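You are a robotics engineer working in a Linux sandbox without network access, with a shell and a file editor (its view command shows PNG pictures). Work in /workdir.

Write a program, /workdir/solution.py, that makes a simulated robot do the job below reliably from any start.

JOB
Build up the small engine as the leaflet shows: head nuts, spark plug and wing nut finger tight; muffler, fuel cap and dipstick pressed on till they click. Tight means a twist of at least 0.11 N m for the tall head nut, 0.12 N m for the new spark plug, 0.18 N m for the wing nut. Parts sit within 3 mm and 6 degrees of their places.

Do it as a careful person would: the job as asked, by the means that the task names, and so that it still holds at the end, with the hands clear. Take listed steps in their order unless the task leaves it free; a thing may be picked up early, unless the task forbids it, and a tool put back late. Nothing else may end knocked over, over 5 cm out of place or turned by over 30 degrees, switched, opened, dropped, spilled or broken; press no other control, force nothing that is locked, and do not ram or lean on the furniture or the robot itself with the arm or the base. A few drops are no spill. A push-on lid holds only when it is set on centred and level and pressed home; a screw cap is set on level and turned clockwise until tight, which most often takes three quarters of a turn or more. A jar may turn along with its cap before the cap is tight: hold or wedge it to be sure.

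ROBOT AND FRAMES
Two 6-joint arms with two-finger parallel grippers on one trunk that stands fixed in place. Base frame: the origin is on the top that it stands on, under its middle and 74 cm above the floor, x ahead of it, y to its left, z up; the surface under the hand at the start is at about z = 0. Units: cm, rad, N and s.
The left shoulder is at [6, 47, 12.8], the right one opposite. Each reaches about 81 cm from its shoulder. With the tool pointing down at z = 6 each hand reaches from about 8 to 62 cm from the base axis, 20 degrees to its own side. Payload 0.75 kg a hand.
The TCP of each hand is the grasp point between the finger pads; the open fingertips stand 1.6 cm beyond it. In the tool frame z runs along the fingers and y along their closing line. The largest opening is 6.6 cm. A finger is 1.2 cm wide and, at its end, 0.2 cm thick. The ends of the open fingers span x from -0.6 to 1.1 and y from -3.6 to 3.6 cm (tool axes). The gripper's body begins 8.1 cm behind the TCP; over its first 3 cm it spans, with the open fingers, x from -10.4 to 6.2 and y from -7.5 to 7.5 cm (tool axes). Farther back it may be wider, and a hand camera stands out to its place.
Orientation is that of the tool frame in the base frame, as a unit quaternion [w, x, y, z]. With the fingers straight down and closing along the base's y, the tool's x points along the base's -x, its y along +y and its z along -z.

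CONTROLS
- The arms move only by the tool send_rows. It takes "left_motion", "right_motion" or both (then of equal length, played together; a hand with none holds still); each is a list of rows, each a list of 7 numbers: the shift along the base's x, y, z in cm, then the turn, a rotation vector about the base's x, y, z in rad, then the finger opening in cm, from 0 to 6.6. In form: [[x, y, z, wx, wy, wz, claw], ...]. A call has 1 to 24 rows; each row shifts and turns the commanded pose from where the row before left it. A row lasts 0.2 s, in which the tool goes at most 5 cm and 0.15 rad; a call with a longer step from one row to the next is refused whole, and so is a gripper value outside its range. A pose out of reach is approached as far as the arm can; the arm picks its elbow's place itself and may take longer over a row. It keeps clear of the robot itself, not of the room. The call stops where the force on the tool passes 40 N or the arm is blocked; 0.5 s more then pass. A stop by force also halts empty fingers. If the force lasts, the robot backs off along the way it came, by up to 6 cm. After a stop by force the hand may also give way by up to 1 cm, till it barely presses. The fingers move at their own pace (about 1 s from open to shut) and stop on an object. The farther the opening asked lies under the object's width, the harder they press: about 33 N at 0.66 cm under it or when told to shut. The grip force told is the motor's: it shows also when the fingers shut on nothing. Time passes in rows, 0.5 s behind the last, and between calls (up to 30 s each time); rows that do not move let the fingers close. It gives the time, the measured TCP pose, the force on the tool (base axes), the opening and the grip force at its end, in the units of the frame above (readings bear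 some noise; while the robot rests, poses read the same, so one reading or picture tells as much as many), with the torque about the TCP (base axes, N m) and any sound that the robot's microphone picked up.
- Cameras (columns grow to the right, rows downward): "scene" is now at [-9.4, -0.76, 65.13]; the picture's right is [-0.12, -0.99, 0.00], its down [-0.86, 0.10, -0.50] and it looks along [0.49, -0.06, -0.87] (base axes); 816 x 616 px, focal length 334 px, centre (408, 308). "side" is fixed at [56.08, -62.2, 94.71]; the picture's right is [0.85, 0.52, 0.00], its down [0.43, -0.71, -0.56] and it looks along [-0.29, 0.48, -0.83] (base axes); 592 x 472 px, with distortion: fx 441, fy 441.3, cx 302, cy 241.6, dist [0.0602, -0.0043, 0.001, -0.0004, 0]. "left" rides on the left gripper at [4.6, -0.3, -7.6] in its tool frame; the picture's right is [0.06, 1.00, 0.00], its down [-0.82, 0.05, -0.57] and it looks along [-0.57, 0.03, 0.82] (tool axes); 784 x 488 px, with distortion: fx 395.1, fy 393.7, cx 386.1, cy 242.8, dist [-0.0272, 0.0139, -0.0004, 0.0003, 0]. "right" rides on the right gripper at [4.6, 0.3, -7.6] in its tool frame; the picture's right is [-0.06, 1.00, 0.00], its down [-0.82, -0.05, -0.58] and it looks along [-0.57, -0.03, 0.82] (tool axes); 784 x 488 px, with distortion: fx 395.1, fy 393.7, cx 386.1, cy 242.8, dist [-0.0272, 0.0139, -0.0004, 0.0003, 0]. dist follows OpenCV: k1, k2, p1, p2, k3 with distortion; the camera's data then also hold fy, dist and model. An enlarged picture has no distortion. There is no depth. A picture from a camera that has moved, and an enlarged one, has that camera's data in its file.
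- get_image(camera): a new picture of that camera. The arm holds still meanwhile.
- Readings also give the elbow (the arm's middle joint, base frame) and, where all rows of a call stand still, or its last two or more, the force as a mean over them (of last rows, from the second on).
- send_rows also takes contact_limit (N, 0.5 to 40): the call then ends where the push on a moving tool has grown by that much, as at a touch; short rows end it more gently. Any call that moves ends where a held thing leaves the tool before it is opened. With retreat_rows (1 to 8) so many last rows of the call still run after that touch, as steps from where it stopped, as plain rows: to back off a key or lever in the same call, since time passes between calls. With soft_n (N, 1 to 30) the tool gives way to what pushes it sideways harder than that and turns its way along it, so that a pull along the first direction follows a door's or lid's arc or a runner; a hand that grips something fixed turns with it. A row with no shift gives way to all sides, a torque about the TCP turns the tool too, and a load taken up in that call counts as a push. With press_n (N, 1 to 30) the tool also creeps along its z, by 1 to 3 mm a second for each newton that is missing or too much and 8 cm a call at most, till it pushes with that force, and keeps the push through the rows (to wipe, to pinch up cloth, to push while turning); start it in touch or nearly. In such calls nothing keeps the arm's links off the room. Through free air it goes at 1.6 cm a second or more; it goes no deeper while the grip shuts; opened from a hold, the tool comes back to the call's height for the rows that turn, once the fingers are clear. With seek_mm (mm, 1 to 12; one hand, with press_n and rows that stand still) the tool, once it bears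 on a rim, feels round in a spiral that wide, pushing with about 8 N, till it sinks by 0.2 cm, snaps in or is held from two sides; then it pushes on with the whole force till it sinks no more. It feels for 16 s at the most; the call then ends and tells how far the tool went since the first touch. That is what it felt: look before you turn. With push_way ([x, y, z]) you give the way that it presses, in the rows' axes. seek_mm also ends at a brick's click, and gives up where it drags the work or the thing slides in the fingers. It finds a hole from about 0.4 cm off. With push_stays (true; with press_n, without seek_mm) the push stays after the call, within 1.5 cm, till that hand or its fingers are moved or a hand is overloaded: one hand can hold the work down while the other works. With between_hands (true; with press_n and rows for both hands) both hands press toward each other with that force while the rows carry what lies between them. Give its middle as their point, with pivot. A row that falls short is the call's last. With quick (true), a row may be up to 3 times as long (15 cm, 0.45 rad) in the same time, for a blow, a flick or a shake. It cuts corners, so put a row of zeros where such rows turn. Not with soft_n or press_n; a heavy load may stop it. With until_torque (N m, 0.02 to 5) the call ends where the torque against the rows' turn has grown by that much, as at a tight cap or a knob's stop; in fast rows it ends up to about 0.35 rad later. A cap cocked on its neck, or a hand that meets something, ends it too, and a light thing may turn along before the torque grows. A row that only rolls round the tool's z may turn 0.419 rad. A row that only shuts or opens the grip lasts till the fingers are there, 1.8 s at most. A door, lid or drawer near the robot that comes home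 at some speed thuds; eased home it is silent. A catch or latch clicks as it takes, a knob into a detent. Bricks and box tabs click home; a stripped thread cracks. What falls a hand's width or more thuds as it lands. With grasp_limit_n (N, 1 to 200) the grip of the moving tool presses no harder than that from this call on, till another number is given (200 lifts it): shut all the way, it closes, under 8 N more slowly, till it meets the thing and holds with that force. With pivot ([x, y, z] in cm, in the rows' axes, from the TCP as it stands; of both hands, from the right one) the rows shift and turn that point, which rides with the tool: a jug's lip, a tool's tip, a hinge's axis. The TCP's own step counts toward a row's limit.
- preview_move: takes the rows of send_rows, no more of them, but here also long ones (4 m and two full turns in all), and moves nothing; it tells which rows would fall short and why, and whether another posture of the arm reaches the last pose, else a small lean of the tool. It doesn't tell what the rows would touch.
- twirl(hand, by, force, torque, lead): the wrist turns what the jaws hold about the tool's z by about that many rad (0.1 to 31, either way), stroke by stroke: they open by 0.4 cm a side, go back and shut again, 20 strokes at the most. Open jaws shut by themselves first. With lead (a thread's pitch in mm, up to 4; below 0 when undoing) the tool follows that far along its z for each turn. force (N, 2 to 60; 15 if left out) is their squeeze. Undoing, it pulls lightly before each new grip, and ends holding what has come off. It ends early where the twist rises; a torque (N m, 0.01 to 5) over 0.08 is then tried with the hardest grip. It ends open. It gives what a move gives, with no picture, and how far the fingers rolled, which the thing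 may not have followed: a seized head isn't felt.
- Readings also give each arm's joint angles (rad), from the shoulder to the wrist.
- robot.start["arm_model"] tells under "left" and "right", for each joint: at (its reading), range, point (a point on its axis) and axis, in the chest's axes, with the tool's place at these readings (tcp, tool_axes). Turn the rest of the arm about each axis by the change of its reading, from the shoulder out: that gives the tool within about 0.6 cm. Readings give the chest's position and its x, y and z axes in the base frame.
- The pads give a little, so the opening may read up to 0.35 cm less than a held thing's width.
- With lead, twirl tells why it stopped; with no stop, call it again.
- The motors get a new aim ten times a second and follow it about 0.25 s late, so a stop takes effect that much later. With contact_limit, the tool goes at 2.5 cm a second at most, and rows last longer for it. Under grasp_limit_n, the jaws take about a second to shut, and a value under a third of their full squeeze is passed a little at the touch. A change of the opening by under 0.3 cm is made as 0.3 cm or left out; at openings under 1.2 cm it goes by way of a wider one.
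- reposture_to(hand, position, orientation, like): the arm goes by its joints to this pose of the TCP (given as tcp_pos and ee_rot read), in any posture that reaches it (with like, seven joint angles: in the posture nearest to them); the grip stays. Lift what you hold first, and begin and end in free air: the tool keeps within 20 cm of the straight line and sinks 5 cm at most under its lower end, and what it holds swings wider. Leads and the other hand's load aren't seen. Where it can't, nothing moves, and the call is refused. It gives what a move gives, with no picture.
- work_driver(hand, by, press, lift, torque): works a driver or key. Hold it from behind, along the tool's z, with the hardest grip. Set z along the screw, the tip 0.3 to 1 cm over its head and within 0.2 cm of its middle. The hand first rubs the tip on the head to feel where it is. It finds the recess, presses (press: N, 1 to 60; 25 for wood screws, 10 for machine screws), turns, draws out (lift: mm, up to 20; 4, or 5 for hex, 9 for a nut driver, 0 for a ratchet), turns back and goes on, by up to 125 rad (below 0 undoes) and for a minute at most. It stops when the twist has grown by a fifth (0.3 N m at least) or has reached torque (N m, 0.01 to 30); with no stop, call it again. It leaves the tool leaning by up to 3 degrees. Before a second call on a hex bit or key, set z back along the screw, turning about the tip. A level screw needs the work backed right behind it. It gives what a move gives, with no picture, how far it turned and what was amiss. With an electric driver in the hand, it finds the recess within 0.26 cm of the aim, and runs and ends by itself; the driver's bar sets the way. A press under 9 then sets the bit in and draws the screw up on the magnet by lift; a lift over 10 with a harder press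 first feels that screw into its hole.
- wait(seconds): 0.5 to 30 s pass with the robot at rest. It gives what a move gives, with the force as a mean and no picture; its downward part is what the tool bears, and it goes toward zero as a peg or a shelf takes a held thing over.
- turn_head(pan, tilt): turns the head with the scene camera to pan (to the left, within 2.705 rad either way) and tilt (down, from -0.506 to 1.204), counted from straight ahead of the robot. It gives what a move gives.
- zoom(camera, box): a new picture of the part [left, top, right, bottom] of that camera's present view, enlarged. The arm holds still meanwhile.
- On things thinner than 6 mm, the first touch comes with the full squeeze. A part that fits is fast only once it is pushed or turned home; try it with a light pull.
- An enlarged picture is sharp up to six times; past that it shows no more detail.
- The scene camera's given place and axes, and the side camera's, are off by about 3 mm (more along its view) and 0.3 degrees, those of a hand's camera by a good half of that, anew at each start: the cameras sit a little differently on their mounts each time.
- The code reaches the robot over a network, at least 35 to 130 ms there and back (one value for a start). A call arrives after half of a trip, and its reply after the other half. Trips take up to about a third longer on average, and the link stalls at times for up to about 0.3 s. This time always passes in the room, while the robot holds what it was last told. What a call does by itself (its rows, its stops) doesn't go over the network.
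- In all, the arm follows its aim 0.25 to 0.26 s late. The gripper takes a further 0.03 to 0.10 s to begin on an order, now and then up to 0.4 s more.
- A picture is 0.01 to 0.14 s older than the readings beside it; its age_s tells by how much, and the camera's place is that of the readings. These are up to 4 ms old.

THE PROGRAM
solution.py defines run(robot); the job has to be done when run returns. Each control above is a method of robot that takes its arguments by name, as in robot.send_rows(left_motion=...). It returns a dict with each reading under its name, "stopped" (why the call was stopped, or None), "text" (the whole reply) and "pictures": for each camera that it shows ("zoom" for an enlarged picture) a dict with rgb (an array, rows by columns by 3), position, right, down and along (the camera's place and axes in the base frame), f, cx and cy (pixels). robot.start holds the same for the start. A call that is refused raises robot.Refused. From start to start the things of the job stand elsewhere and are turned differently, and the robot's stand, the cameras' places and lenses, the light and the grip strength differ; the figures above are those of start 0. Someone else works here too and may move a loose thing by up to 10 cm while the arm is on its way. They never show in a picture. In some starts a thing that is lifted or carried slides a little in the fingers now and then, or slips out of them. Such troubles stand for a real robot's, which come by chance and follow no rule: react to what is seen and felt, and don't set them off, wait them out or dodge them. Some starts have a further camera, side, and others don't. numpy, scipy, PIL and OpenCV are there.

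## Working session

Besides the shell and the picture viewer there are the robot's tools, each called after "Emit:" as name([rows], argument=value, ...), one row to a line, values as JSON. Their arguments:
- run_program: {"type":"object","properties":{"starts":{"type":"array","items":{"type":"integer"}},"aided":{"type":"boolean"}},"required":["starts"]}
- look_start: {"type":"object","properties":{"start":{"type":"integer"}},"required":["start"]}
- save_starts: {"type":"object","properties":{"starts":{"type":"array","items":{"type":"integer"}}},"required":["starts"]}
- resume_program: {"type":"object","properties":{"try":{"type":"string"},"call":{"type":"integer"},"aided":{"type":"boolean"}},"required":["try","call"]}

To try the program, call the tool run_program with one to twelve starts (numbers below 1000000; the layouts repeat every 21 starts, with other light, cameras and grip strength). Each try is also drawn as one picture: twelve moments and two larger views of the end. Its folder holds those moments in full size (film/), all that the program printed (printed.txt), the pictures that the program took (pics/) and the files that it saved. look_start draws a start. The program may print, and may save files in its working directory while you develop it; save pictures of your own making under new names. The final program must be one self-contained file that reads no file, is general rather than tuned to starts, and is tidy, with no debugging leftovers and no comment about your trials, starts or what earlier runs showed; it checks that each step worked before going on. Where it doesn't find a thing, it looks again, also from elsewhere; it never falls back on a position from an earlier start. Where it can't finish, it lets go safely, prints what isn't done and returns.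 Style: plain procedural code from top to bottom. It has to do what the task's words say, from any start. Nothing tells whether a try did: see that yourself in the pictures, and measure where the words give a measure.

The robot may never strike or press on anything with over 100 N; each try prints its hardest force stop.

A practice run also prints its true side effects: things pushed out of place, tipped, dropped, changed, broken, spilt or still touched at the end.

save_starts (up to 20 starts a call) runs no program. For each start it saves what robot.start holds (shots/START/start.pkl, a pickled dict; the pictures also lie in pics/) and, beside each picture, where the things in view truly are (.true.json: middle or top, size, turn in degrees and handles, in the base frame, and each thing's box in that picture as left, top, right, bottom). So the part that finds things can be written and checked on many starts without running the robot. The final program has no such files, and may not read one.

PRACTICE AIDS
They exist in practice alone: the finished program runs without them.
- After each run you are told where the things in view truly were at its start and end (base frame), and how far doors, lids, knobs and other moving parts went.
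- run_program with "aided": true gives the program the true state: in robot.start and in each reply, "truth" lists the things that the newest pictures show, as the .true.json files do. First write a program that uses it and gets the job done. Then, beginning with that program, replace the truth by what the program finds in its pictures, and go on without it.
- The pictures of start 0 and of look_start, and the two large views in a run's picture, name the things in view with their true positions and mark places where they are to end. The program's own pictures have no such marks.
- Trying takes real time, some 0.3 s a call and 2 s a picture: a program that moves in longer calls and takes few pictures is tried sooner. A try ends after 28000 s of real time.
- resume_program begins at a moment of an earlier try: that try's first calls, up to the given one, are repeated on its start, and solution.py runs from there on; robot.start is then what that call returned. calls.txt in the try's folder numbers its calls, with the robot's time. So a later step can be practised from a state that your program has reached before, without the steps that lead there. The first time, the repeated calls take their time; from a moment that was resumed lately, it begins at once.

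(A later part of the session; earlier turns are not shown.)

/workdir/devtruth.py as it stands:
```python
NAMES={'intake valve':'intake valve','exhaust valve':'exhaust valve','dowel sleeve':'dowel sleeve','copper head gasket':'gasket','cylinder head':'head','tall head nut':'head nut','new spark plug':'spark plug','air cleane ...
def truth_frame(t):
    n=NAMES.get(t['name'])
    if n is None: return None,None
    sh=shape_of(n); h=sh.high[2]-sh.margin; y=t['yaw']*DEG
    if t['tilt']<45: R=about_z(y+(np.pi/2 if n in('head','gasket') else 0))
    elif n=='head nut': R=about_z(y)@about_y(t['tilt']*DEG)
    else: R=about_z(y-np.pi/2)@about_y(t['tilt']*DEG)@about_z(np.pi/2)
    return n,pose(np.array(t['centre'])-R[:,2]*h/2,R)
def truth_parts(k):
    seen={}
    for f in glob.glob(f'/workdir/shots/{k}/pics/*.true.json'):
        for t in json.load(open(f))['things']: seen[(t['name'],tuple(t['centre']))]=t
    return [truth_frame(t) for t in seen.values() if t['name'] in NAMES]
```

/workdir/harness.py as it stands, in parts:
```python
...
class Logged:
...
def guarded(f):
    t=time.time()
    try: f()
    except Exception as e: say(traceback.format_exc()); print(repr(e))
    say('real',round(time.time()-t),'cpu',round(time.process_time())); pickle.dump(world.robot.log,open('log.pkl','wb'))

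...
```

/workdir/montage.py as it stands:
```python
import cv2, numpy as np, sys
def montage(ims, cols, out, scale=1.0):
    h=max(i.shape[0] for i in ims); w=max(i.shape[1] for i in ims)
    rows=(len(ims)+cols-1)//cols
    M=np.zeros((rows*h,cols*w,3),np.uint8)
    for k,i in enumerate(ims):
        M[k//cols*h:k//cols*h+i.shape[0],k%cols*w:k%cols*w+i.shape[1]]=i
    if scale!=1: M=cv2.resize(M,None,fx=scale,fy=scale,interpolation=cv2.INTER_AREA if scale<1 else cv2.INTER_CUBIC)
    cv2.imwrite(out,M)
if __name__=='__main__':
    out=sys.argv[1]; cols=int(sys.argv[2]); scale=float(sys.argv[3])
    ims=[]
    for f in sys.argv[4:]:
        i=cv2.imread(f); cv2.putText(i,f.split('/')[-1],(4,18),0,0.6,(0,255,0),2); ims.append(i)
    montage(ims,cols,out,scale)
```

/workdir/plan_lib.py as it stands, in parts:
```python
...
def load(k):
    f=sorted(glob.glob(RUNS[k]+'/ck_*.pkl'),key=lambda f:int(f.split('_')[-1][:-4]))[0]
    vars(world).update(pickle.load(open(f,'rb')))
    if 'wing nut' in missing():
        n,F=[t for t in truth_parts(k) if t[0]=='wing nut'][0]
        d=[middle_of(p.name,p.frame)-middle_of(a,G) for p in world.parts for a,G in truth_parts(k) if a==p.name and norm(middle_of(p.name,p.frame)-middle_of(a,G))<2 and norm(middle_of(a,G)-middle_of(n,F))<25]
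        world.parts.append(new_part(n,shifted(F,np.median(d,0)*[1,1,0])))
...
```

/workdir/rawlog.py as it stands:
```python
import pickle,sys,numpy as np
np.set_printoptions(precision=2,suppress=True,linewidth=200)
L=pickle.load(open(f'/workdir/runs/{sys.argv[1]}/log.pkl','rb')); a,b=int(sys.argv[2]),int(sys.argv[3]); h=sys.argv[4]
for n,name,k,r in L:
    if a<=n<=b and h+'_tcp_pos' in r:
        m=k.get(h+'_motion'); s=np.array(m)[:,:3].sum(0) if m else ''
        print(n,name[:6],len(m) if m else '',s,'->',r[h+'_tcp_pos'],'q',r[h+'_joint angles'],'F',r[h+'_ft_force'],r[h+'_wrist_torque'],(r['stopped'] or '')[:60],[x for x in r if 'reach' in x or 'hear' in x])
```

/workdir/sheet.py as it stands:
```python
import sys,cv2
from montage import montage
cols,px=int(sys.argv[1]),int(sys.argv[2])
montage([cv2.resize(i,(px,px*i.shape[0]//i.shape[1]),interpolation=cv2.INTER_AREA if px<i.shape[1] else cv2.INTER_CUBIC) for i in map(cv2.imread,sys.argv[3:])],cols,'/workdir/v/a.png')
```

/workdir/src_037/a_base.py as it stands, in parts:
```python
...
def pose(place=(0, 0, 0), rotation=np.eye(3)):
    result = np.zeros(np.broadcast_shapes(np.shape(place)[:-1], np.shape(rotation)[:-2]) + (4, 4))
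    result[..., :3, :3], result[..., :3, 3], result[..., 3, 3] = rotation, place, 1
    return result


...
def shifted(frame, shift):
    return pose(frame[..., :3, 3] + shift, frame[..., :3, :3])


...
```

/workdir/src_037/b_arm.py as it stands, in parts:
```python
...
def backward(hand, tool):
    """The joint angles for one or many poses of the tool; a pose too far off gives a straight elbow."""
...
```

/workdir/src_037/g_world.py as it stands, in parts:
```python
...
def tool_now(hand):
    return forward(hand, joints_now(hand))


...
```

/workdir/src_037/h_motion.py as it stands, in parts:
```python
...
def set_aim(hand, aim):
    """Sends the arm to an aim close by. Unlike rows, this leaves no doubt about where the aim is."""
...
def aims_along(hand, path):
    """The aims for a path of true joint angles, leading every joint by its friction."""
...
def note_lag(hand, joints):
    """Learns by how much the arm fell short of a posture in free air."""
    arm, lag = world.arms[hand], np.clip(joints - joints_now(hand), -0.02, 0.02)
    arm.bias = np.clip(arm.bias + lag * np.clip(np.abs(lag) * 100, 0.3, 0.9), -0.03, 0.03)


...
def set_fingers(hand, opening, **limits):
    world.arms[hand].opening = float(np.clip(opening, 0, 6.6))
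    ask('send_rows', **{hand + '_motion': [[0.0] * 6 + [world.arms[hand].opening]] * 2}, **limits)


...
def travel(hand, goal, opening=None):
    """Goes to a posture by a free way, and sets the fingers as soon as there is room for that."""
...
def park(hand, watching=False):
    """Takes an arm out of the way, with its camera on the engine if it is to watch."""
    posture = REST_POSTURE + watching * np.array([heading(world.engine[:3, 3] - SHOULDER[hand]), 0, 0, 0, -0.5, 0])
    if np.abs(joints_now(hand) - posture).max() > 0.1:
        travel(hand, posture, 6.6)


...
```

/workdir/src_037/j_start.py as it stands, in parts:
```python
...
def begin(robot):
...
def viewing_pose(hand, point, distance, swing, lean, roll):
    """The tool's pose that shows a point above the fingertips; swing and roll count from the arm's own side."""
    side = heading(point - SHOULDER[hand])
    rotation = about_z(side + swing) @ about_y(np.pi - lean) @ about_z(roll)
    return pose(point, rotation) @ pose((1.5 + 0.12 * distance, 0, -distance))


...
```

```bash
cd /workdir; export SKIP='engine \|^    \|^  File\|preview\|checkpoint\|blob\|found with\|survey'; W=170 ./lg 037_start15 283 360; python3 rawlog.py 037_start15 295 304 left | cut -c1-170
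```

```text
[283|376s] seated gasket -0.06 0.74 n 767 at [0. 0.06 -0.07] tilt 0.2
[283|376s] truth []
[283|376s] STEP head
[284|376s] plan head at [21.1 28.1 -0.] 1.85 left lean 38 [0. -0.08 2.75] [-1. 0.3 2. 0.2 1.5 -2.9] [-1.3 0.6 0.9 0.6 1.4 -1.3]
[288|390s] part head 0.70 n 995 off [-0.02 0.08 -0.02] [-0. -0. -0.1]
[292|395s] settle 3 calls [0.02 -0.03 -0.01] 0.25
[293|395s] part head 0.66 n 1867 off [-0.03 0.06 -0.05] [0.1 0.1 -0.1]
[298|401s] settle 4 calls [-0.04 0.03 -0.02] 0.06
[299|401s] part head 0.65 n 2637 off [-0.02 0.06 -0.02] [0. 0.1 -0.1]
[304|409s] settle 4 calls [0.02 -0.01 0.44] 0.11
[304|409s] TROUBLE the fingers do not get down to the head ['bring:241', 'take:168']
[305|413s] STEP head
[306|413s] plan head at [21.1 28.2 -0.] 2.64 left lean 38 [0. -0.08 2.75] [-1. 0.3 2. 0.2 1.5 -2.9] [-1.3 0.6 0.9 0.6 1.4 -1.3]
[308|418s] part head 0.68 n 956 off [-0.01 0.08 -0.02] [-0. -0.1 0.2]
[311|422s] settle 2 calls [0.03 0.01 -0.05] 0.25
[312|422s] part head 0.68 n 1828 off [-0.01 0.08 -0.03] [-0. -0.1 0.2]
[317|428s] settle 4 calls [0.04 0.03 0.31] 0.29
[318|428s] part head 0.66 n 2607 off [-0.02 0.08 -0.02] [-0. -0.1 0.2]
[322|435s] settle 3 calls [0.04 -0. 0.44] 0.17
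[322|435s] TROUBLE the fingers do not get down to the head ['bring:241', 'take:168']
[323|439s] STEP head
[324|439s] plan head at [21.1 28.2 -0.] 3.44 left lean 38 [0. -0.08 2.75] [-1. 0.3 2. 0.2 1.5 -2.9] [-1.3 0.6 0.9 0.6 1.4 -1.3]
[326|444s] part head 0.70 n 965 off [-0.04 -0. -0.01] [0. -0. -0.2]
[330|448s] settle 3 calls [0.04 0.01 0.04] 0.3
[331|448s] part head 0.68 n 1843 off [-0.04 0.01 -0.02] [0. -0. -0.2]
[334|453s] settle 2 calls [0.01 -0.05 -0.02] 0.16
[335|453s] part head 0.67 n 2619 off [-0.05 0.01 -0.02] [0.1 -0. -0.2]
[337|458s] settle 1 calls [0.03 -0.04 0.44] 0.17
[337|458s] TROUBLE the fingers do not get down to the head ['bring:241', 'take:168']
[338|462s] STEP head
[339|462s] plan head at [21. 28.2 -0.] 4.24 left lean 38 [0. -0.08 2.75] [-1. 0.3 2. 0.2 1.5 -2.9] [-1.3 0.6 0.9 0.6 1.4 -1.3]
[340|462s] plan head at [21. 28.2 -0.] 1.68 left lean 0 [0. -0.08 2.75] [-0.9 -0.1 2.4 0. 0.9 0.5] [-0.8 0.2 2. 0. 1. -1.6]
[342|466s] part head 0.73 n 869 off [0.01 0.02 0.06] [0.1 -0.2 0.4]
[345|470s] settle 2 calls [-0. -0.04 0.] 0.21
[346|470s] part head 0.72 n 1676 off [0.02 0.01 0.04] [0.1 -0.3 0.4]
[350|475s] settle 3 calls [-0.02 0.03 -0.01] 0.05
[351|475s] part head 0.71 n 2435 off [0.02 0. 0.03] [0.1 -0.3 0.4]
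[357|482s] settle 5 calls [0.03 -0.01 -0.02] 0.09
[358|484s] fingers (0,) w=4.96 g=3.2 F=[-4.1, 3.6, 0.3] M=[-0.07, -0.14, 0.02]
[360|486s] fingers (0,) w=4.92 g=28.9 F=[0.3, 0.0, 9.6] M=[0.03, 0.32, 0.01]
295 repost   -> [22.09, 27.99, 5.18] q [1.047, 0.295, 0.0, 1.991, -0.223, 1.555, 2.916] F [2.3, -6.9, -3.9] [-0.06, -0.08, 0.06]  []
296 repost   -> [22.04, 28.06, 5.22] q [1.047, 0.295, 0.0, 1.993, -0.223, 1.557, 2.916] F [1.1, -1.9, -4.9] [-0.14, -0.14, 0.04]  []
297 repost   -> [22.03, 28.03, 5.27] q [1.047, 0.293, 0.0, 1.991, -0.222, 1.559, 2.913] F [-1.3, 0.3, -4.7] [-0.13, -0.15, 0.04]  []
298 repost   -> [22.05, 28.03, 5.25] q [1.045, 0.293, 0.0, 1.991, -0.222, 1.557, 2.913] F [-3.2, 4.3, 2.2] [0.01, 0.1, -0.03]  []
300 send_r 1 [-0.14  0.69 -0.47] -> [22.15, 28.08, 5.09] q [1.044, 0.286, 0.0, 2.002, -0.225, 1.538, 2.915] F [3.6, -10.6, 8.8] [0.0, -0.1, -0.08]  []
301 repost   -> [22.15, 28.11, 5.08] q [1.045, 0.283, 0.0, 2.005, -0.227, 1.534, 2.916] F [-0.9, -4.3, 13.2] [-0.06, -0.29, -0.12]  []
302 repost   -> [22.01, 28.4, 5.17] q [1.042, 0.284, 0.0, 2.009, -0.225, 1.545, 2.915] F [1.6, -3.6, -0.1] [-0.12, -0.19, 0.03]  []
303 repost   -> [22.0, 28.44, 5.15] q [1.04, 0.284, 0.0, 2.011, -0.225, 1.545, 2.913] F [1.3, -4.6, 0.4] [0.16, -0.06, 0.07]  []
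304 repost   -> [22.01, 28.48, 5.1] q [1.04, 0.283, 0.0, 2.012, -0.225, 1.543, 2.911] F [2.7, -5.7, 1.1] [0.11, 0.13, 0.07]  []
```

```bash
cd /workdir; rm -f v/a.png; python3 sheet.py 3 420 runs/037_start15/ov/0299* runs/037_start15/ov/0351* runs/037_start14/ov/0246*; export SKIP='engine \|^    \|^  File\|preview\|checkpoint\|blob\|found with\|survey'; W=170 ./lg 037_start14 84 104;  W=170 ./lg 037_start14 228 262; python3 rawlog.py 037_start14 94 101 right | cut -c1-170
```

```text
[86|142s] settle 7 calls [0.04 -0.01 0.2] 0.15
[87|143s] over seat [-0.03 0. 5.27] w=0.44 g=32.7 F=[15.3, 15.7, 2.0] M=[-0.05, 0.18, -0.03]
[87|143s] over seat [-0.03 0. 5.27] w=0.44 g=32.7 F=[15.3, 15.7, 2.0] M=[-0.05, 0.18, -0.03]
[88|144s] over seat [-0.05 -0.04 4.66] w=0.44 g=33.1 F=[-5.3, -6.8, 3.3] M=[-0.12, -0.1, -0.07]
[88|144s] over seat [-0.05 -0.04 4.66] w=0.44 g=33.1 F=[-5.3, -6.8, 3.3] M=[-0.12, -0.1, -0.07]
[89|146s] fingers (3.1399999999999997,) w=3.14 g=0.0 F=[1.4, -0.2, 3.7] M=[-0.1, 0.16, -0.03]
[93|148s] seated intake valve -0.04 0.65 n 198 at [0.02 -0.05 -0.05] tilt 1.3
[93|148s] truth []
[93|148s] STEP exhaust valve
[93|148s] plan exhaust valve at [16.9 -2.8 0.3] 2.64 right lean 45 [0. 0. 3.7] [1.7 0.3 2.1 -1.1 0.7 -1.2] [1.3 0.3 1.5 -0.8 1. 1.3]
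[97|161s] part exhaust valve 0.81 n 143 off [-0.14 0.14 -0.08] [0.2 -0.3 -0.3]
[99|164s] TROUBLE it found no way there; nothing moved ['bring:241', 'take:166', '<lambda>:48', 'settle:181', 'set_aim:88', 'ask:10', 'call:13', 'call:67', '_answer:53']
[101|174s] STEP exhaust valve
[101|174s] plan exhaust valve at [16.8 -2.7 0.4] 3.19 right lean 45 [0. 0. 3.7] [1.6 0.3 2.2 -1.4 0.5 -0.7] [1.3 0.3 1.5 -0.8 1. 1.3]
[104|185s] part exhaust valve 0.81 n 147 off [-0.05 0.07 -0.1] [-0. 0. 0.1]
[230|322s] seated dowel sleeve -0.01 0.55 n 222 at [0.03 -0. 0.02] tilt 0.2
[230|322s] truth []
[230|322s] STEP gasket
[230|322s] plan gasket at [52.3 15.9 1.2] 1.20 left lean 0 [-3.2 -0.2 0.1] [-0.6 0.7 1.1 -0. 1.3 1.] [-1.1 0.6 0.9 -0. 1.7 0.5]
[233|329s] part gasket 0.86 n 201 off [0.16 0.01 0.01] [0.3 0.2 0.1]
[236|332s] settle 2 calls [-0.06 0. 0.06] 0.22
[237|332s] part gasket 0.82 n 392 off [0.17 -0. 0.01] [0.3 0.2 0.1]
[240|336s] settle 2 calls [0.01 -0.03 0.09] 0.45
[241|336s] part gasket 0.78 n 580 off [0.16 0.01 0.01] [0.4 0.3 0.1]
[243|341s] settle 1 calls [-0.02 -0.06 0.04] 0.34
[244|344s] fingers (0,) w=0.0 g=5.3 F=[6.7, -4.9, -3.2] M=[-0.07, -0.1, -0.02]
[246|345s] held gasket 0.37 (0.37/0.84) n 94 off [-0.01 -0.02 0.1] [1.8 0.2 0.6] w=0.0
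[246|345s] TROUBLE the gasket is not in the hand ['bring:241', 'take:177', '<lambda>:48', 'sight_held:84']
[247|350s] STEP gasket
94 send_r   -> [33.24, -1.38, 20.52] q [0.761, 0.752, 0.0, 0.703, 0.827, 1.824, -1.686] F [-11.9, -10.7, -3.8] [0.0, -0.14, 0.02]  []
95 send_r 24 [-13.15  -6.97  -5.42] -> [20.3, -8.41, 15.13] q [1.466, 0.044, 0.0, 1.895, -0.637, 1.03, -1.574] F [0.6, 10.0, 0.6] [-0.04, 0.1, -0.11]  []
96 send_r 7 [-11.05   1.95 -10.02] -> [9.28, -6.35, 6.02] q [1.768, 0.175, 0.0, 2.11, -0.939, 0.77, -1.281] F [0.4, 1.5, 3.7] [-0.14, 0.0, -0.02]  []
98 send_r 4 [ 1.77  0.68 -2.51] -> [10.72, -5.93, 3.2] q [1.73, 0.255, 0.0, 2.115, -1.018, 0.716, -1.225] F [0.9, -2.2, 3.1] [-0.1, 0.0, 0.03]  []
99 repost   -> [10.71, -5.73, 3.45] q [1.726, 0.25, 0.0, 2.115, -1.023, 0.707, -1.223] F [0.0, 0.7, -5.2] [-0.11, -0.05, -0.04]  []
100 send_r 24 [ 18.82 -28.04  16.97] -> [29.39, -33.01, 20.98] q [0.836, -0.393, 0.0, 2.086, -0.424, 1.346, -0.623] F [0.2, 0.4, -5.1] [-0.04, -0.11, 0.17]  []
101 send_r 18 [ -9.53 -13.86   8.56] -> [20.04, -46.87, 29.82] q [-0.005, -0.756, 0.0, 1.953, 0.01, 1.826, 0.01] F [0.3, 1.0, -5.7] [-0.14, -0.07, 0.08]  []
```

View /workdir/v/a.png

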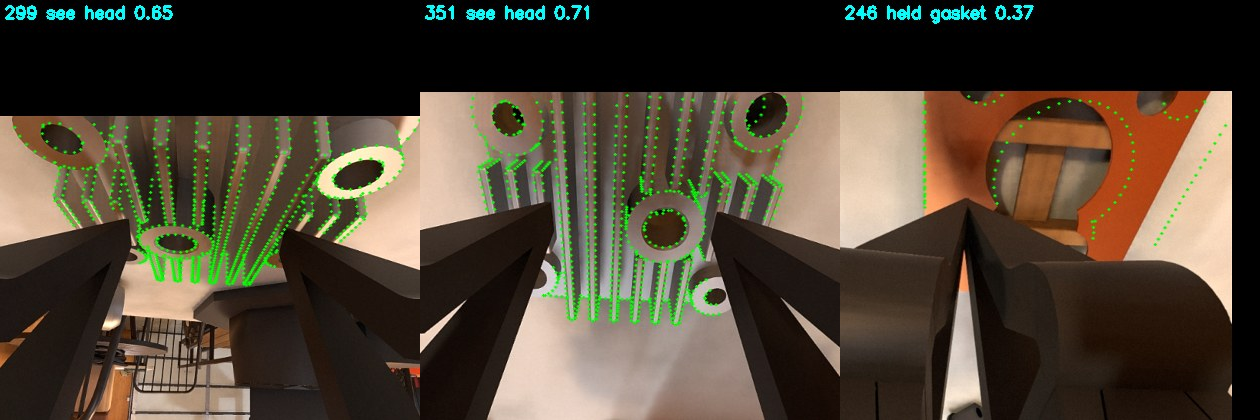

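```bash
cd /workdir; python3 rawlog.py 037_start14 240 246 left | cut -c1-150; export SKIP='engine \|^    \|^  File\|preview\|checkpoint\|blob\|found with\|survey'; W=150 ./lg 037_start14 247 290 | head -14; python3 rawlog.py 037_start14 256 268 left | cut -c1-150; grep -h "held gasket" runs/03[67]_start*/log.txt | cut -c1-120 | awk 'NR%3==1'
```

```text
240 repost   -> [49.23, 16.54, 3.43] q [0.628, 0.733, 0.0, 1.1, -0.04, 1.339, -1.049] F [15.0, -11.0, -1.4] [0.1, 0.05, 0.09]  []
242 send_r 2 [-0.25  0.06 -2.51] -> [49.23, 16.64, 2.41] q [0.628, 0.749, 0.0, 1.103, -0.045, 1.328, -1.047] F [1.7, -1.0, 3.1] [0.0, 0.09, -0.08]  []
243 repost   -> [49.2, 16.52, 2.6] q [0.628, 0.75, 0.0, 1.094, -0.04, 1.339, -1.047] F [-1.9, 1.4, -4.4] [0.02, -0.11, 0.03]  []
244 send_r 2 [0. 0. 0.] -> [49.4, 16.39, 2.9] q [0.628, 0.747, 0.0, 1.091, -0.04, 1.333, -1.049] F [6.7, -4.9, -3.2] [-0.07, -0.1, -0.02]  []
245 send_r 4 [ 0.16 -0.05  1.76] -> [49.32, 16.43, 4.24] q [0.628, 0.728, 0.0, 1.079, -0.04, 1.363, -1.049] F [-0.1, -0.7, -5.5] [0.01, -0.13, 0.08]  
[247|350s] STEP gasket
[265|350s] plan gasket at [52.2 15.9 1.2] 1.66 left lean 15 [3.2 -0.2 0.1] [-0.5 0.9 0.9 -0.3 1.3 1.2] [-0.9 0.5 1. -0.2 1.4 0.7]
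[267|376s] part gasket 0.86 n 163 off [0.21 0.01 0.04] [0.3 -0.1 -0.]
[271|381s] settle 3 calls [-0.02 0. 0.06] 0.33
[272|381s] part gasket 0.79 n 321 off [0.2 0.02 0.04] [0.3 0.1 -0.1]
[275|385s] settle 2 calls [-0.01 0.02 -0.05] 0.34
[276|385s] part gasket 0.79 n 472 off [0.18 0. 0.] [0.2 0.1 -0.1]
[284|394s] settle 7 calls [-0.01 0.02 -0.13] 0.15
[285|396s] fingers (0,) w=2.67 g=12.6 F=[8.2, -4.1, 3.0] M=[0.13, 0.12, 0.03]
[287|397s] held gasket 0.83 (0.83/0.83) n 119 off [-0.01 -0.16 -0.02] [0.1 -0.3 0.] w=2.67
266 send_r 19 [ 36.46 -30.47 -21.26] -> [55.15, 17.66, 7.28] q [0.468, 0.82, 0.0, 0.819, 0.204, 1.445, -1.25] F [-17.7, 7.7, -1.7] [0.15, 0.08, 0.09] 
268 send_r 4 [ 0.12 -0.52 -2.78] -> [55.49, 17.13, 4.81] q [0.475, 0.866, 0.0, 0.819, 0.204, 1.4, -1.251] F [-8.2, 4.9, 1.6] [0.01, 0.13, -0.09]  []
[308|386s]   held gasket score 0.82 (0.82/0.81) n 156 off [ 0.    0.22 -0.01] [-0.5 -0.3  0.2] w=2.68
[252|316s]   held gasket score 0.79 (0.79/0.79) n 136 off [-0.06  0.17  0.01] [-0.1  0.1  0. ] w=2.68
[278|332s]   held gasket score 0.79 (0.79/0.79) n 140 off [ 0.04  0.17 -0.01] [-0.4 -0.  -0.3] w=2.67
[291|344s]   held gasket score 0.63 (0.63/0.78) n 121 off [-0.04 -0.13 -0.08] [0.3 0.9 0.9] w=2.62
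[299|381s]   held gasket score 0.82 (0.82/0.82) n 149 off [-0.02  0.21 -0.01] [-0.5 -0.6  0. ] w=2.62
[285|358s]   held gasket score 0.78 (0.78/0.76) n 154 off [-0.06  0.13 -0.04] [-0.5 -0.3  0.1] w=2.67
[311|394s]   held gasket score 0.77 (0.77/0.77) n 150 off [ 0.01  0.18 -0.04] [-0.3 -0.  -0.4] w=2.67
[245|316s]   held gasket score 0.78 (0.78/0.80) n 157 off [-0.02  0.14 -0.02] [-0.1 -0.1 -0.1] w=2.66
[335|432s]   held gasket score 0.78 (0.78/0.79) n 143 off [ 0.03  0.17 -0.01] [-0.6 -0.2 -0.3] w=2.66
[292|349s]   held gasket score 0.80 (0.80/0.80) n 155 off [-0.08  0.17 -0.05] [-0.3 -0.3  1.3] w=2.66
[252|346s]   held gasket score 0.80 (0.80/0.81) n 143 off [-0.01  0.16 -0.01] [-0.4 -0.2 -0. ] w=2.67
[246|345s]   held gasket score 0.37 (0.37/0.84) n 94 off [-0.01 -0.02  0.1 ] [1.8 0.2 0.6] w=0.0
[301|411s]   held gasket score 0.71 (0.71/0.71) n 777 off [ 0.04  0.01 -0.04] [-0.3 -0.1 -0.2] w=2.67
[269|363s]   held gasket score 0.70 (0.70/0.71) n 607 off [-0.02  0.   -0.04] [ 0.  -0.1  0.1] w=2.63
[343|462s]   held gasket score 0.73 (0.73/0.73) n 689 off [-0.02  0.01  0.03] [-0.1 -0.  -0.1] w=2.63
```

```bash
cd /workdir; cat > t_creep.py <<'E'
import glob,pickle,sys,numpy as np
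np.set_printoptions(precision=2,suppress=True,linewidth=170)
out=[]
for f in sorted(sum((glob.glob(f'runs/{r}_start*/log.pkl') for r in sys.argv[1:]),[])):
    L=pickle.load(open(f,'rb'))
    for i,(n,name,k,r) in enumerate(L[:-1]):
        m=[a for a in k if 'motion' in a]
        if name=='send_rows' and 'grasp_limit_n' in k and len(k[m[0]])==2 and k[m[0]][0]==[0]*7 and L[i-1][1] in('reposture_to','send_rows') and L[i-1][3][m[0][:-7]+'_gripper_width']>1.2:
            h=m[0][:-7]; P=[np.array([l for l in L[:i+1-j] if h+'_tcp_pos' in l[3]][-1][3][h+'_tcp_pos']) for j in (2,1,0)]
            out.append((P[2][2]-P[1][2],np.hypot(*(P[2]-P[1])[:2]),P[1][2]-P[0][2],L[i-1][1]=='reposture_to',L[i-1][3]['time_s']-L[i-2][3].get('time_s',0),r[h+'_joint angles'][3],r[h+'_gripper_width']))
o=np.array(out); print(len(o)); print(np.percentile(o[:,0],[1,5,25,50,75,95,99])); print(o[np.argsort(o[:,0])[-14:]]); print(o[np.argsort(o[:,0])[:6]])
for nm,s in (('rows',o[:,3]==0),('rep up',(o[:,3]==1)&(o[:,2]>.1)),('rep down',(o[:,3]==1)&(o[:,2]<-.1)),('rep small',(o[:,3]==1)&(abs(o[:,2])<=.1))): print(nm,s.sum(),np.percentile(o[s,0],[0,10,50,90,100]))
E
python3 t_creep.py 036 037
```

```text
303
[-0.23 -0.15 -0.04 -0.01  0.02  0.12  0.26]
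[[ 0.15  0.2  -0.05  1.    0.8   2.49  0.46]
 [ 0.17  0.1   0.04  1.    0.9   1.66  3.33]
 [ 0.19  0.09  0.11  1.    0.8   2.3   0.46]
 [ 0.19  0.19  0.06  1.    0.8   1.99  2.67]
 [ 0.19  0.02 -0.04  1.    0.8   0.52  5.59]
 [ 0.2   0.07  0.1   1.    0.8   1.41  2.66]
 [ 0.2   0.14  0.32  1.    0.8   1.17  3.36]
 [ 0.2   0.07  0.14  1.    0.8   0.93  1.42]
 [ 0.22  0.07  0.1   1.    0.8   0.83  4.93]
 [ 0.24  0.08  0.21  1.    0.8   1.07  4.01]
 [ 0.26  0.15  0.21  1.    0.8   1.4   1.4 ]
 [ 0.27  0.19  0.14  1.    0.8   1.52  4.9 ]
 [ 0.3   0.24  0.19  1.    0.9   1.09  0.  ]
 [ 0.36  0.23  0.23  1.    0.8   0.84  1.07]]
[[  -0.39    0.38    0.      1.      0.9     2.34    4.97]
 [  -0.34    0.18   -0.01    1.      0.7     2.26    4.96]
 [  -0.27    0.13   -0.54    1.      0.8     0.94    1.08]
 [  -0.23    0.16   -0.72    0.   1044.6     1.91    1.97]
 [  -0.22    0.09   -0.88    0.    340.6     1.96    2.62]
 [  -0.19    0.09    0.      1.      0.7     2.37    4.96]]
rows 107 [-0.23 -0.12 -0.04  0.02  0.12]
rep up 31 [-0.02  0.03  0.07  0.26  0.36]
rep down 36 [-0.27 -0.1  -0.02  0.01  0.05]
rep small 129 [-0.39 -0.06  0.    0.08  0.19]
```

```bash
cd /workdir; cat > t_creep2.py <<'E'
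import glob,pickle,sys,numpy as np
np.set_printoptions(precision=2,suppress=True,linewidth=170)
out=[]
for f in sorted(sum((glob.glob(f'runs/{r}_start*/log.pkl') for r in sys.argv[1:]),[])):
    L=[l for l in pickle.load(open(f,'rb')) if 'time_s' in l[3]]
    for i,(n,name,k,r) in enumerate(L[:-4]):
        if name=='reposture_to' and all(l[1] in('get_image','zoom') for l in L[i+1:i+4]):
            h=k['hand']; P=np.array([l[3][h+'_tcp_pos'] for l in L[i-1:i+4]]); T=np.array([l[3]['time_s'] for l in L[i-1:i+4]])
            out.append(np.r_[P[1,2]-P[0,2],P[2:,2]-P[1,2],np.linalg.norm(P[4,:2]-P[1,:2]),T[1]-T[0],T[2:]-T[1]])
o=np.array(out); print(len(o)); print(o[np.argsort(-abs(o[:,3]))[:14]]); print(np.percentile(abs(o[:,3]),[50,90,99]),np.percentile(abs(o[:,4]),[50,90,99]))
E
python3 t_creep2.py 036 037; grep -h "settle" runs/03[67]_start*/log.txt | awk '{for(i=1;i<=NF;i++) if($i=="settle") print $(i+1)}' | sort -n | uniq -c | tr '\n' ';'
```

```text
0
  File "/workdir/t_creep2.py", line 10, in <module>
    o=np.array(out); print(len(o)); print(o[np.argsort(-abs(o[:,3]))[:14]]); print(np.percentile(abs(o[:,3]),[50,90,99]),np.percentile(abs(o[:,4]),[50,90,99]))
                                                            ~^^^^^
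IndexError: too many indices for array: array is 1-dimensional, but 2 were indexed
```

```bash
cd /workdir; cat > solution.py <<'F'
import sys; sys.path.insert(0,'/workdir')
exec(open('/workdir/dev.py').read())
def job(robot):
    begin(Logged(robot)); world.engine=pose((32,2,0))
    park('right'); park('left')
    for spot in ((49,24,12),(25,30,12)):
        T=viewing_pose('left',np.array(spot,float),1,0,0.1,0); travel('left',backward('left',T),4.0)
        for dz in (-1.0,0.2,0.2,-0.2,-0.3,0.3):
            T=shifted(T,UP*dz); j=backward('left',T); z0=tool_now('left')[2,3]
            set_aim('left',aims_along('left',[j])[0]); out=[tool_now('left')[2,3]-T[2,3]]
            for k in range(3): ask('wait',seconds=.5); out.append(tool_now('left')[2,3]-T[2,3])
            set_fingers('left',2.0); out.append(tool_now('left')[2,3]-T[2,3]); set_fingers('left',4.0); out.append(tool_now('left')[2,3]-T[2,3])
            note_lag('left',j); print(dz,round(z0-T[2,3],2),np.round(out,2))
def run(robot):
    guarded(lambda: job(robot))
F
```

```text
(no output)
```

Emit:
run_program(starts=[14], aided=true)

```text
start 14: the program ran to its end; ended at 98 s after 78 calls; force stops 0; side effects: none; picture: runs/038_start14/film.png
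truly, at the start (base frame, cm): intake valve middle [20.5, -31.7, 0.7], turned 91.0 degrees; exhaust valve middle [13.8, -4.4, 0.7], turned -55.0 degrees; dowel sleeve middle [55.3, 27.1, 0.7], turned 144.0 degrees; dowel sleeve middle [39.4, 25.1, 0.7], turned -20.0 degrees; copper head gasket middle [52.2, 16.3, 1.3], turned -94.0 degrees; cylinder head middle [25.9, 25.7, 1.5], turned 94.0 degrees; air cleaner pan middle [6.8, -21.1, 0.7], turned -134.0 degrees; pleated element middle [27.0, -44.6, 1.8], turned 128.0 degrees; air cleaner lid middle [36.9, -46.8, 0.6], turned 57.0 degrees; tank strainer middle [45.3, 27.7, 1.6], turned 5.0 degrees; tall head nut middle [13.3, 14.1, 0.9], turned 112.0 degrees; tall head nut middle [20.5, 7.1, 0.9], turned -96.0 degrees; tall head nut middle [49.2, -4.2, 0.9], turned 41.0 degrees; tall head nut middle [33.9, -31.0, 0.9], turned -55.0 degrees; new spark plug middle [44.0, -25.6, 6.4], turned -75.0 degrees; wing nut middle [22.2, -7.3, 0.7], turned -18.0 degrees
truly, at the end (base frame, cm): intake valve middle [20.5, -31.7, 0.7], turned 91.0 degrees; exhaust valve middle [13.8, -4.4, 0.7], turned -55.0 degrees; dowel sleeve middle [55.3, 27.1, 0.7], turned 144.0 degrees; dowel sleeve middle [39.4, 25.1, 0.7], turned -20.0 degrees; copper head gasket middle [52.2, 16.3, 1.3], turned -94.0 degrees; cylinder head middle [25.9, 25.7, 1.5], turned 94.0 degrees; air cleaner pan middle [6.8, -21.1, 0.7], turned -134.0 degrees; pleated element middle [27.0, -44.6, 1.8], turned 128.0 degrees; air cleaner lid middle [36.9, -46.8, 0.6], turned 57.0 degrees; tank strainer middle [45.3, 27.7, 1.6], turned 5.0 degrees; tall head nut middle [13.3, 14.1, 0.9], turned 112.0 degrees; tall head nut middle [20.5, 7.1, 0.9], turned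 -96.0 degrees; tall head nut middle [49.2, -4.2, 0.9], turned 41.0 degrees; tall head nut middle [33.9, -31.0, 0.9], turned -55.0 degrees; new spark plug middle [44.0, -25.6, 6.4], turned -75.0 degrees; wing nut middle [22.2, -7.3, 0.7], turned -18.0 degrees
-1.0 0.73 [ 0.12  0.06  0.04  0.02  0.01 -0.  ]
0.2 -0.2 [-0.03  0.03  0.07  0.13  0.14  0.15]
0.2 -0.05 [0.07 0.09 0.1  0.1  0.02 0.05]
-0.2 0.25 [0.1  0.1  0.1  0.11 0.06 0.01]
-0.3 0.31 [0.06 0.03 0.01 0.02 0.03 0.04]
0.3 -0.26 [0.03 0.03 0.03 0.04 0.04 0.05]
-1.0 1.02 [-0.03 -0.06 -0.07 -0.07 -0.08 -0.1 ]
0.2 -0.3 [0.05 0.08 0.09 0.11 0.12 0.13]
0.2 -0.07 [-0.    0.04  0.06  0.08  0.11  0.12]
-0.2 0.32 [ 0.07  0.05  0.03  0.02 -0.03 -0.02]
-0.3 0.28 [ 0.11  0.09  0.05  0.04  0.01 -0.02]
0.3 -0.32 [-0.05 -0.    0.02  0.04  0.08  0.09]
```

```bash
cd /workdir; cat t_survey.py; cat offline.py | head -50; ls shots | tr '\n' ' '; cat dev.py | head -30
```

```text
from offline import *
import dev
dev.clears_base=lambda *a: True
for k in map(int,sys.argv[1:]):
    f=Fake(k); t=time.time(); find_leaflet(); view,un=find_with('scene'); t1=time.time()-t
    T=[(NAMES[q['name']],np.array(q['centre'])) for q in f.truth.values()]
    offs=[]; extra=[]
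    for p in world.parts:
        m=middle_of(p.name,p.frame); d=min([(norm(m-c),i) for i,(n,c) in enumerate(T) if n==p.name],default=(9,0))
        if d[0]<1.6: offs.append(m-T[d[1]][1])
        else: extra.append((p.name,m[:2].round()))
    (x0, y0), (x1, y1) = world.table
    spots = np.mgrid[x0:x1:1.5, y0:y1:1.5, :1].reshape(3, -1).T
    spots = spots[room_around(spots[:, None] + UP * 0.3, 0.0, things()) > 0.7]
    weights = np.where(well_shown(view, spots, 130), 0.02, 1.0)
    for spot in un: weights[norm(spots - spot, axis=1) < 2] = 4
    t=time.time(); h,j=best_lookout(spots,weights)
    print(k,f'{t1:.0f}s {f.n} pics',len(world.parts),'missing',missing(),'extra',*extra,'off',np.mean(offs,0),np.abs(offs-np.mean(offs,0)).max(0),'unexpl',[u[:2].round().tolist() for u in un],h,forward(h,j)[:3,3].round(),f'{time.time()-t:.0f}s')
from dev import *
class Fake:
    """Replays the head camera of a survey run."""
    def __init__(s,k,run='024'):
        d=pickle.load(open(f'/workdir/runs/{run}_start{k}/survey.pkl','rb')); s.d=d; s.n=0; s.k=k
        vars(world).update(pickle.load(open(glob.glob(f'/workdir/runs/{run}_start{k}/ck_*.pkl')[0],'rb'))); world.robot=s; world.furniture={}; world.ruled_out=[]
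        t0=d['tiles'][0]; s.p={a:b for a,b in t0.items() if a not in('jpg','box')}
        ims=[cv2.imdecode(t['jpg'],1) for t in d['tiles']]; h,w=ims[0].shape[:2]; s.z=w/136
        s.mosaic=np.vstack([np.hstack(ims[r*6:r*6+6])[2*(r>0):][:612] for r in range(5)]); s.truth={i:t for i,t in enumerate(d['truth'])}
        s.whole=d['whole']
    def get_image(s,camera):
        v=s.whole; s.n+=1
        return {'pictures':{'scene':dict(s.p,rgb=v.rgb,f=v.focal[0],cx=v.centre[0]+.5,cy=v.centre[1]+.5)}}
    def zoom(s,camera,box):
        s.n+=1; l,t,r,b=box; k=min(816/(r-l),616/(b-t)); W,H=round((r-l)*k),round((b-t)*k); q=k/s.z; v=s.whole
        src=s.mosaic[int(t*s.z):int(b*s.z),int(l*s.z):int(r*s.z)]
        src=cv2.copyMakeBorder(src,0,int(b*s.z)-int(t*s.z)-src.shape[0],0,0,cv2.BORDER_REPLICATE)
        rgb=cv2.resize(src,(W,H),interpolation=cv2.INTER_AREA)
        return {'pictures':{'zoom':dict(s.p,rgb=rgb,f=v.focal[0]*k,cx=(v.centre[0]+.5-l)*k,cy=(v.centre[1]+.5-t)*k)}}
0 1 10 11 12 13 14 15 16 17 18 19 2 3 4 5 6 7 8 9 import glob, pickle, json, time, sys
def load_src(g, upto='z'):
    for f in sorted(glob.glob('/workdir/src/*.py')):
        if f.split('/')[-1][0]<=upto: exec(compile(open(f).read(),f,'exec'),g)
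load_src(globals())
np.set_printoptions(precision=2,suppress=True,linewidth=170)
from montage import montage
from cam import loadcam, loadrun
def draw(view,items,scale=1,crop=None,gain=1.0,label=None):
    """items: (shape,frame[,colour]); crop: (point, half size cm)"""
    im=cv2.convertScaleAbs(view.rgb[:,:,::-1],alpha=gain); o=np.zeros(2)
    if crop is not None:
        c=project(view,np.array(crop[0],float)); r=crop[1]*pixels_per_cm(view,np.array(crop[0],float)); scale=crop[2]/(2*r); o=c-r
        im=cv2.warpAffine(im,np.c_[np.eye(2)*scale,-o*scale],(crop[2],crop[2]),flags=cv2.INTER_CUBIC)
    else: im=cv2.warpAffine(im,np.c_[np.eye(2)*scale,[0,0]],tuple((view.size*scale).astype(int)),flags=cv2.INTER_CUBIC)
    for it in items:
        e=visible_edges(it[0],it[1],view)
        for u in (project(view,place(it[1],e[:,:3]))-o)*scale: cv2.circle(im,(int(u[0]*16),int(u[1]*16)),14,it[2] if len(it)>2 else (0,255,0),-1,cv2.LINE_AA,4)
    if label: cv2.putText(im,label,(4,18),0,0.55,(255,255,0),2)
    return im
exec(open('/workdir/devtruth.py').read())
exec(open('/workdir/harness.py').read())
```

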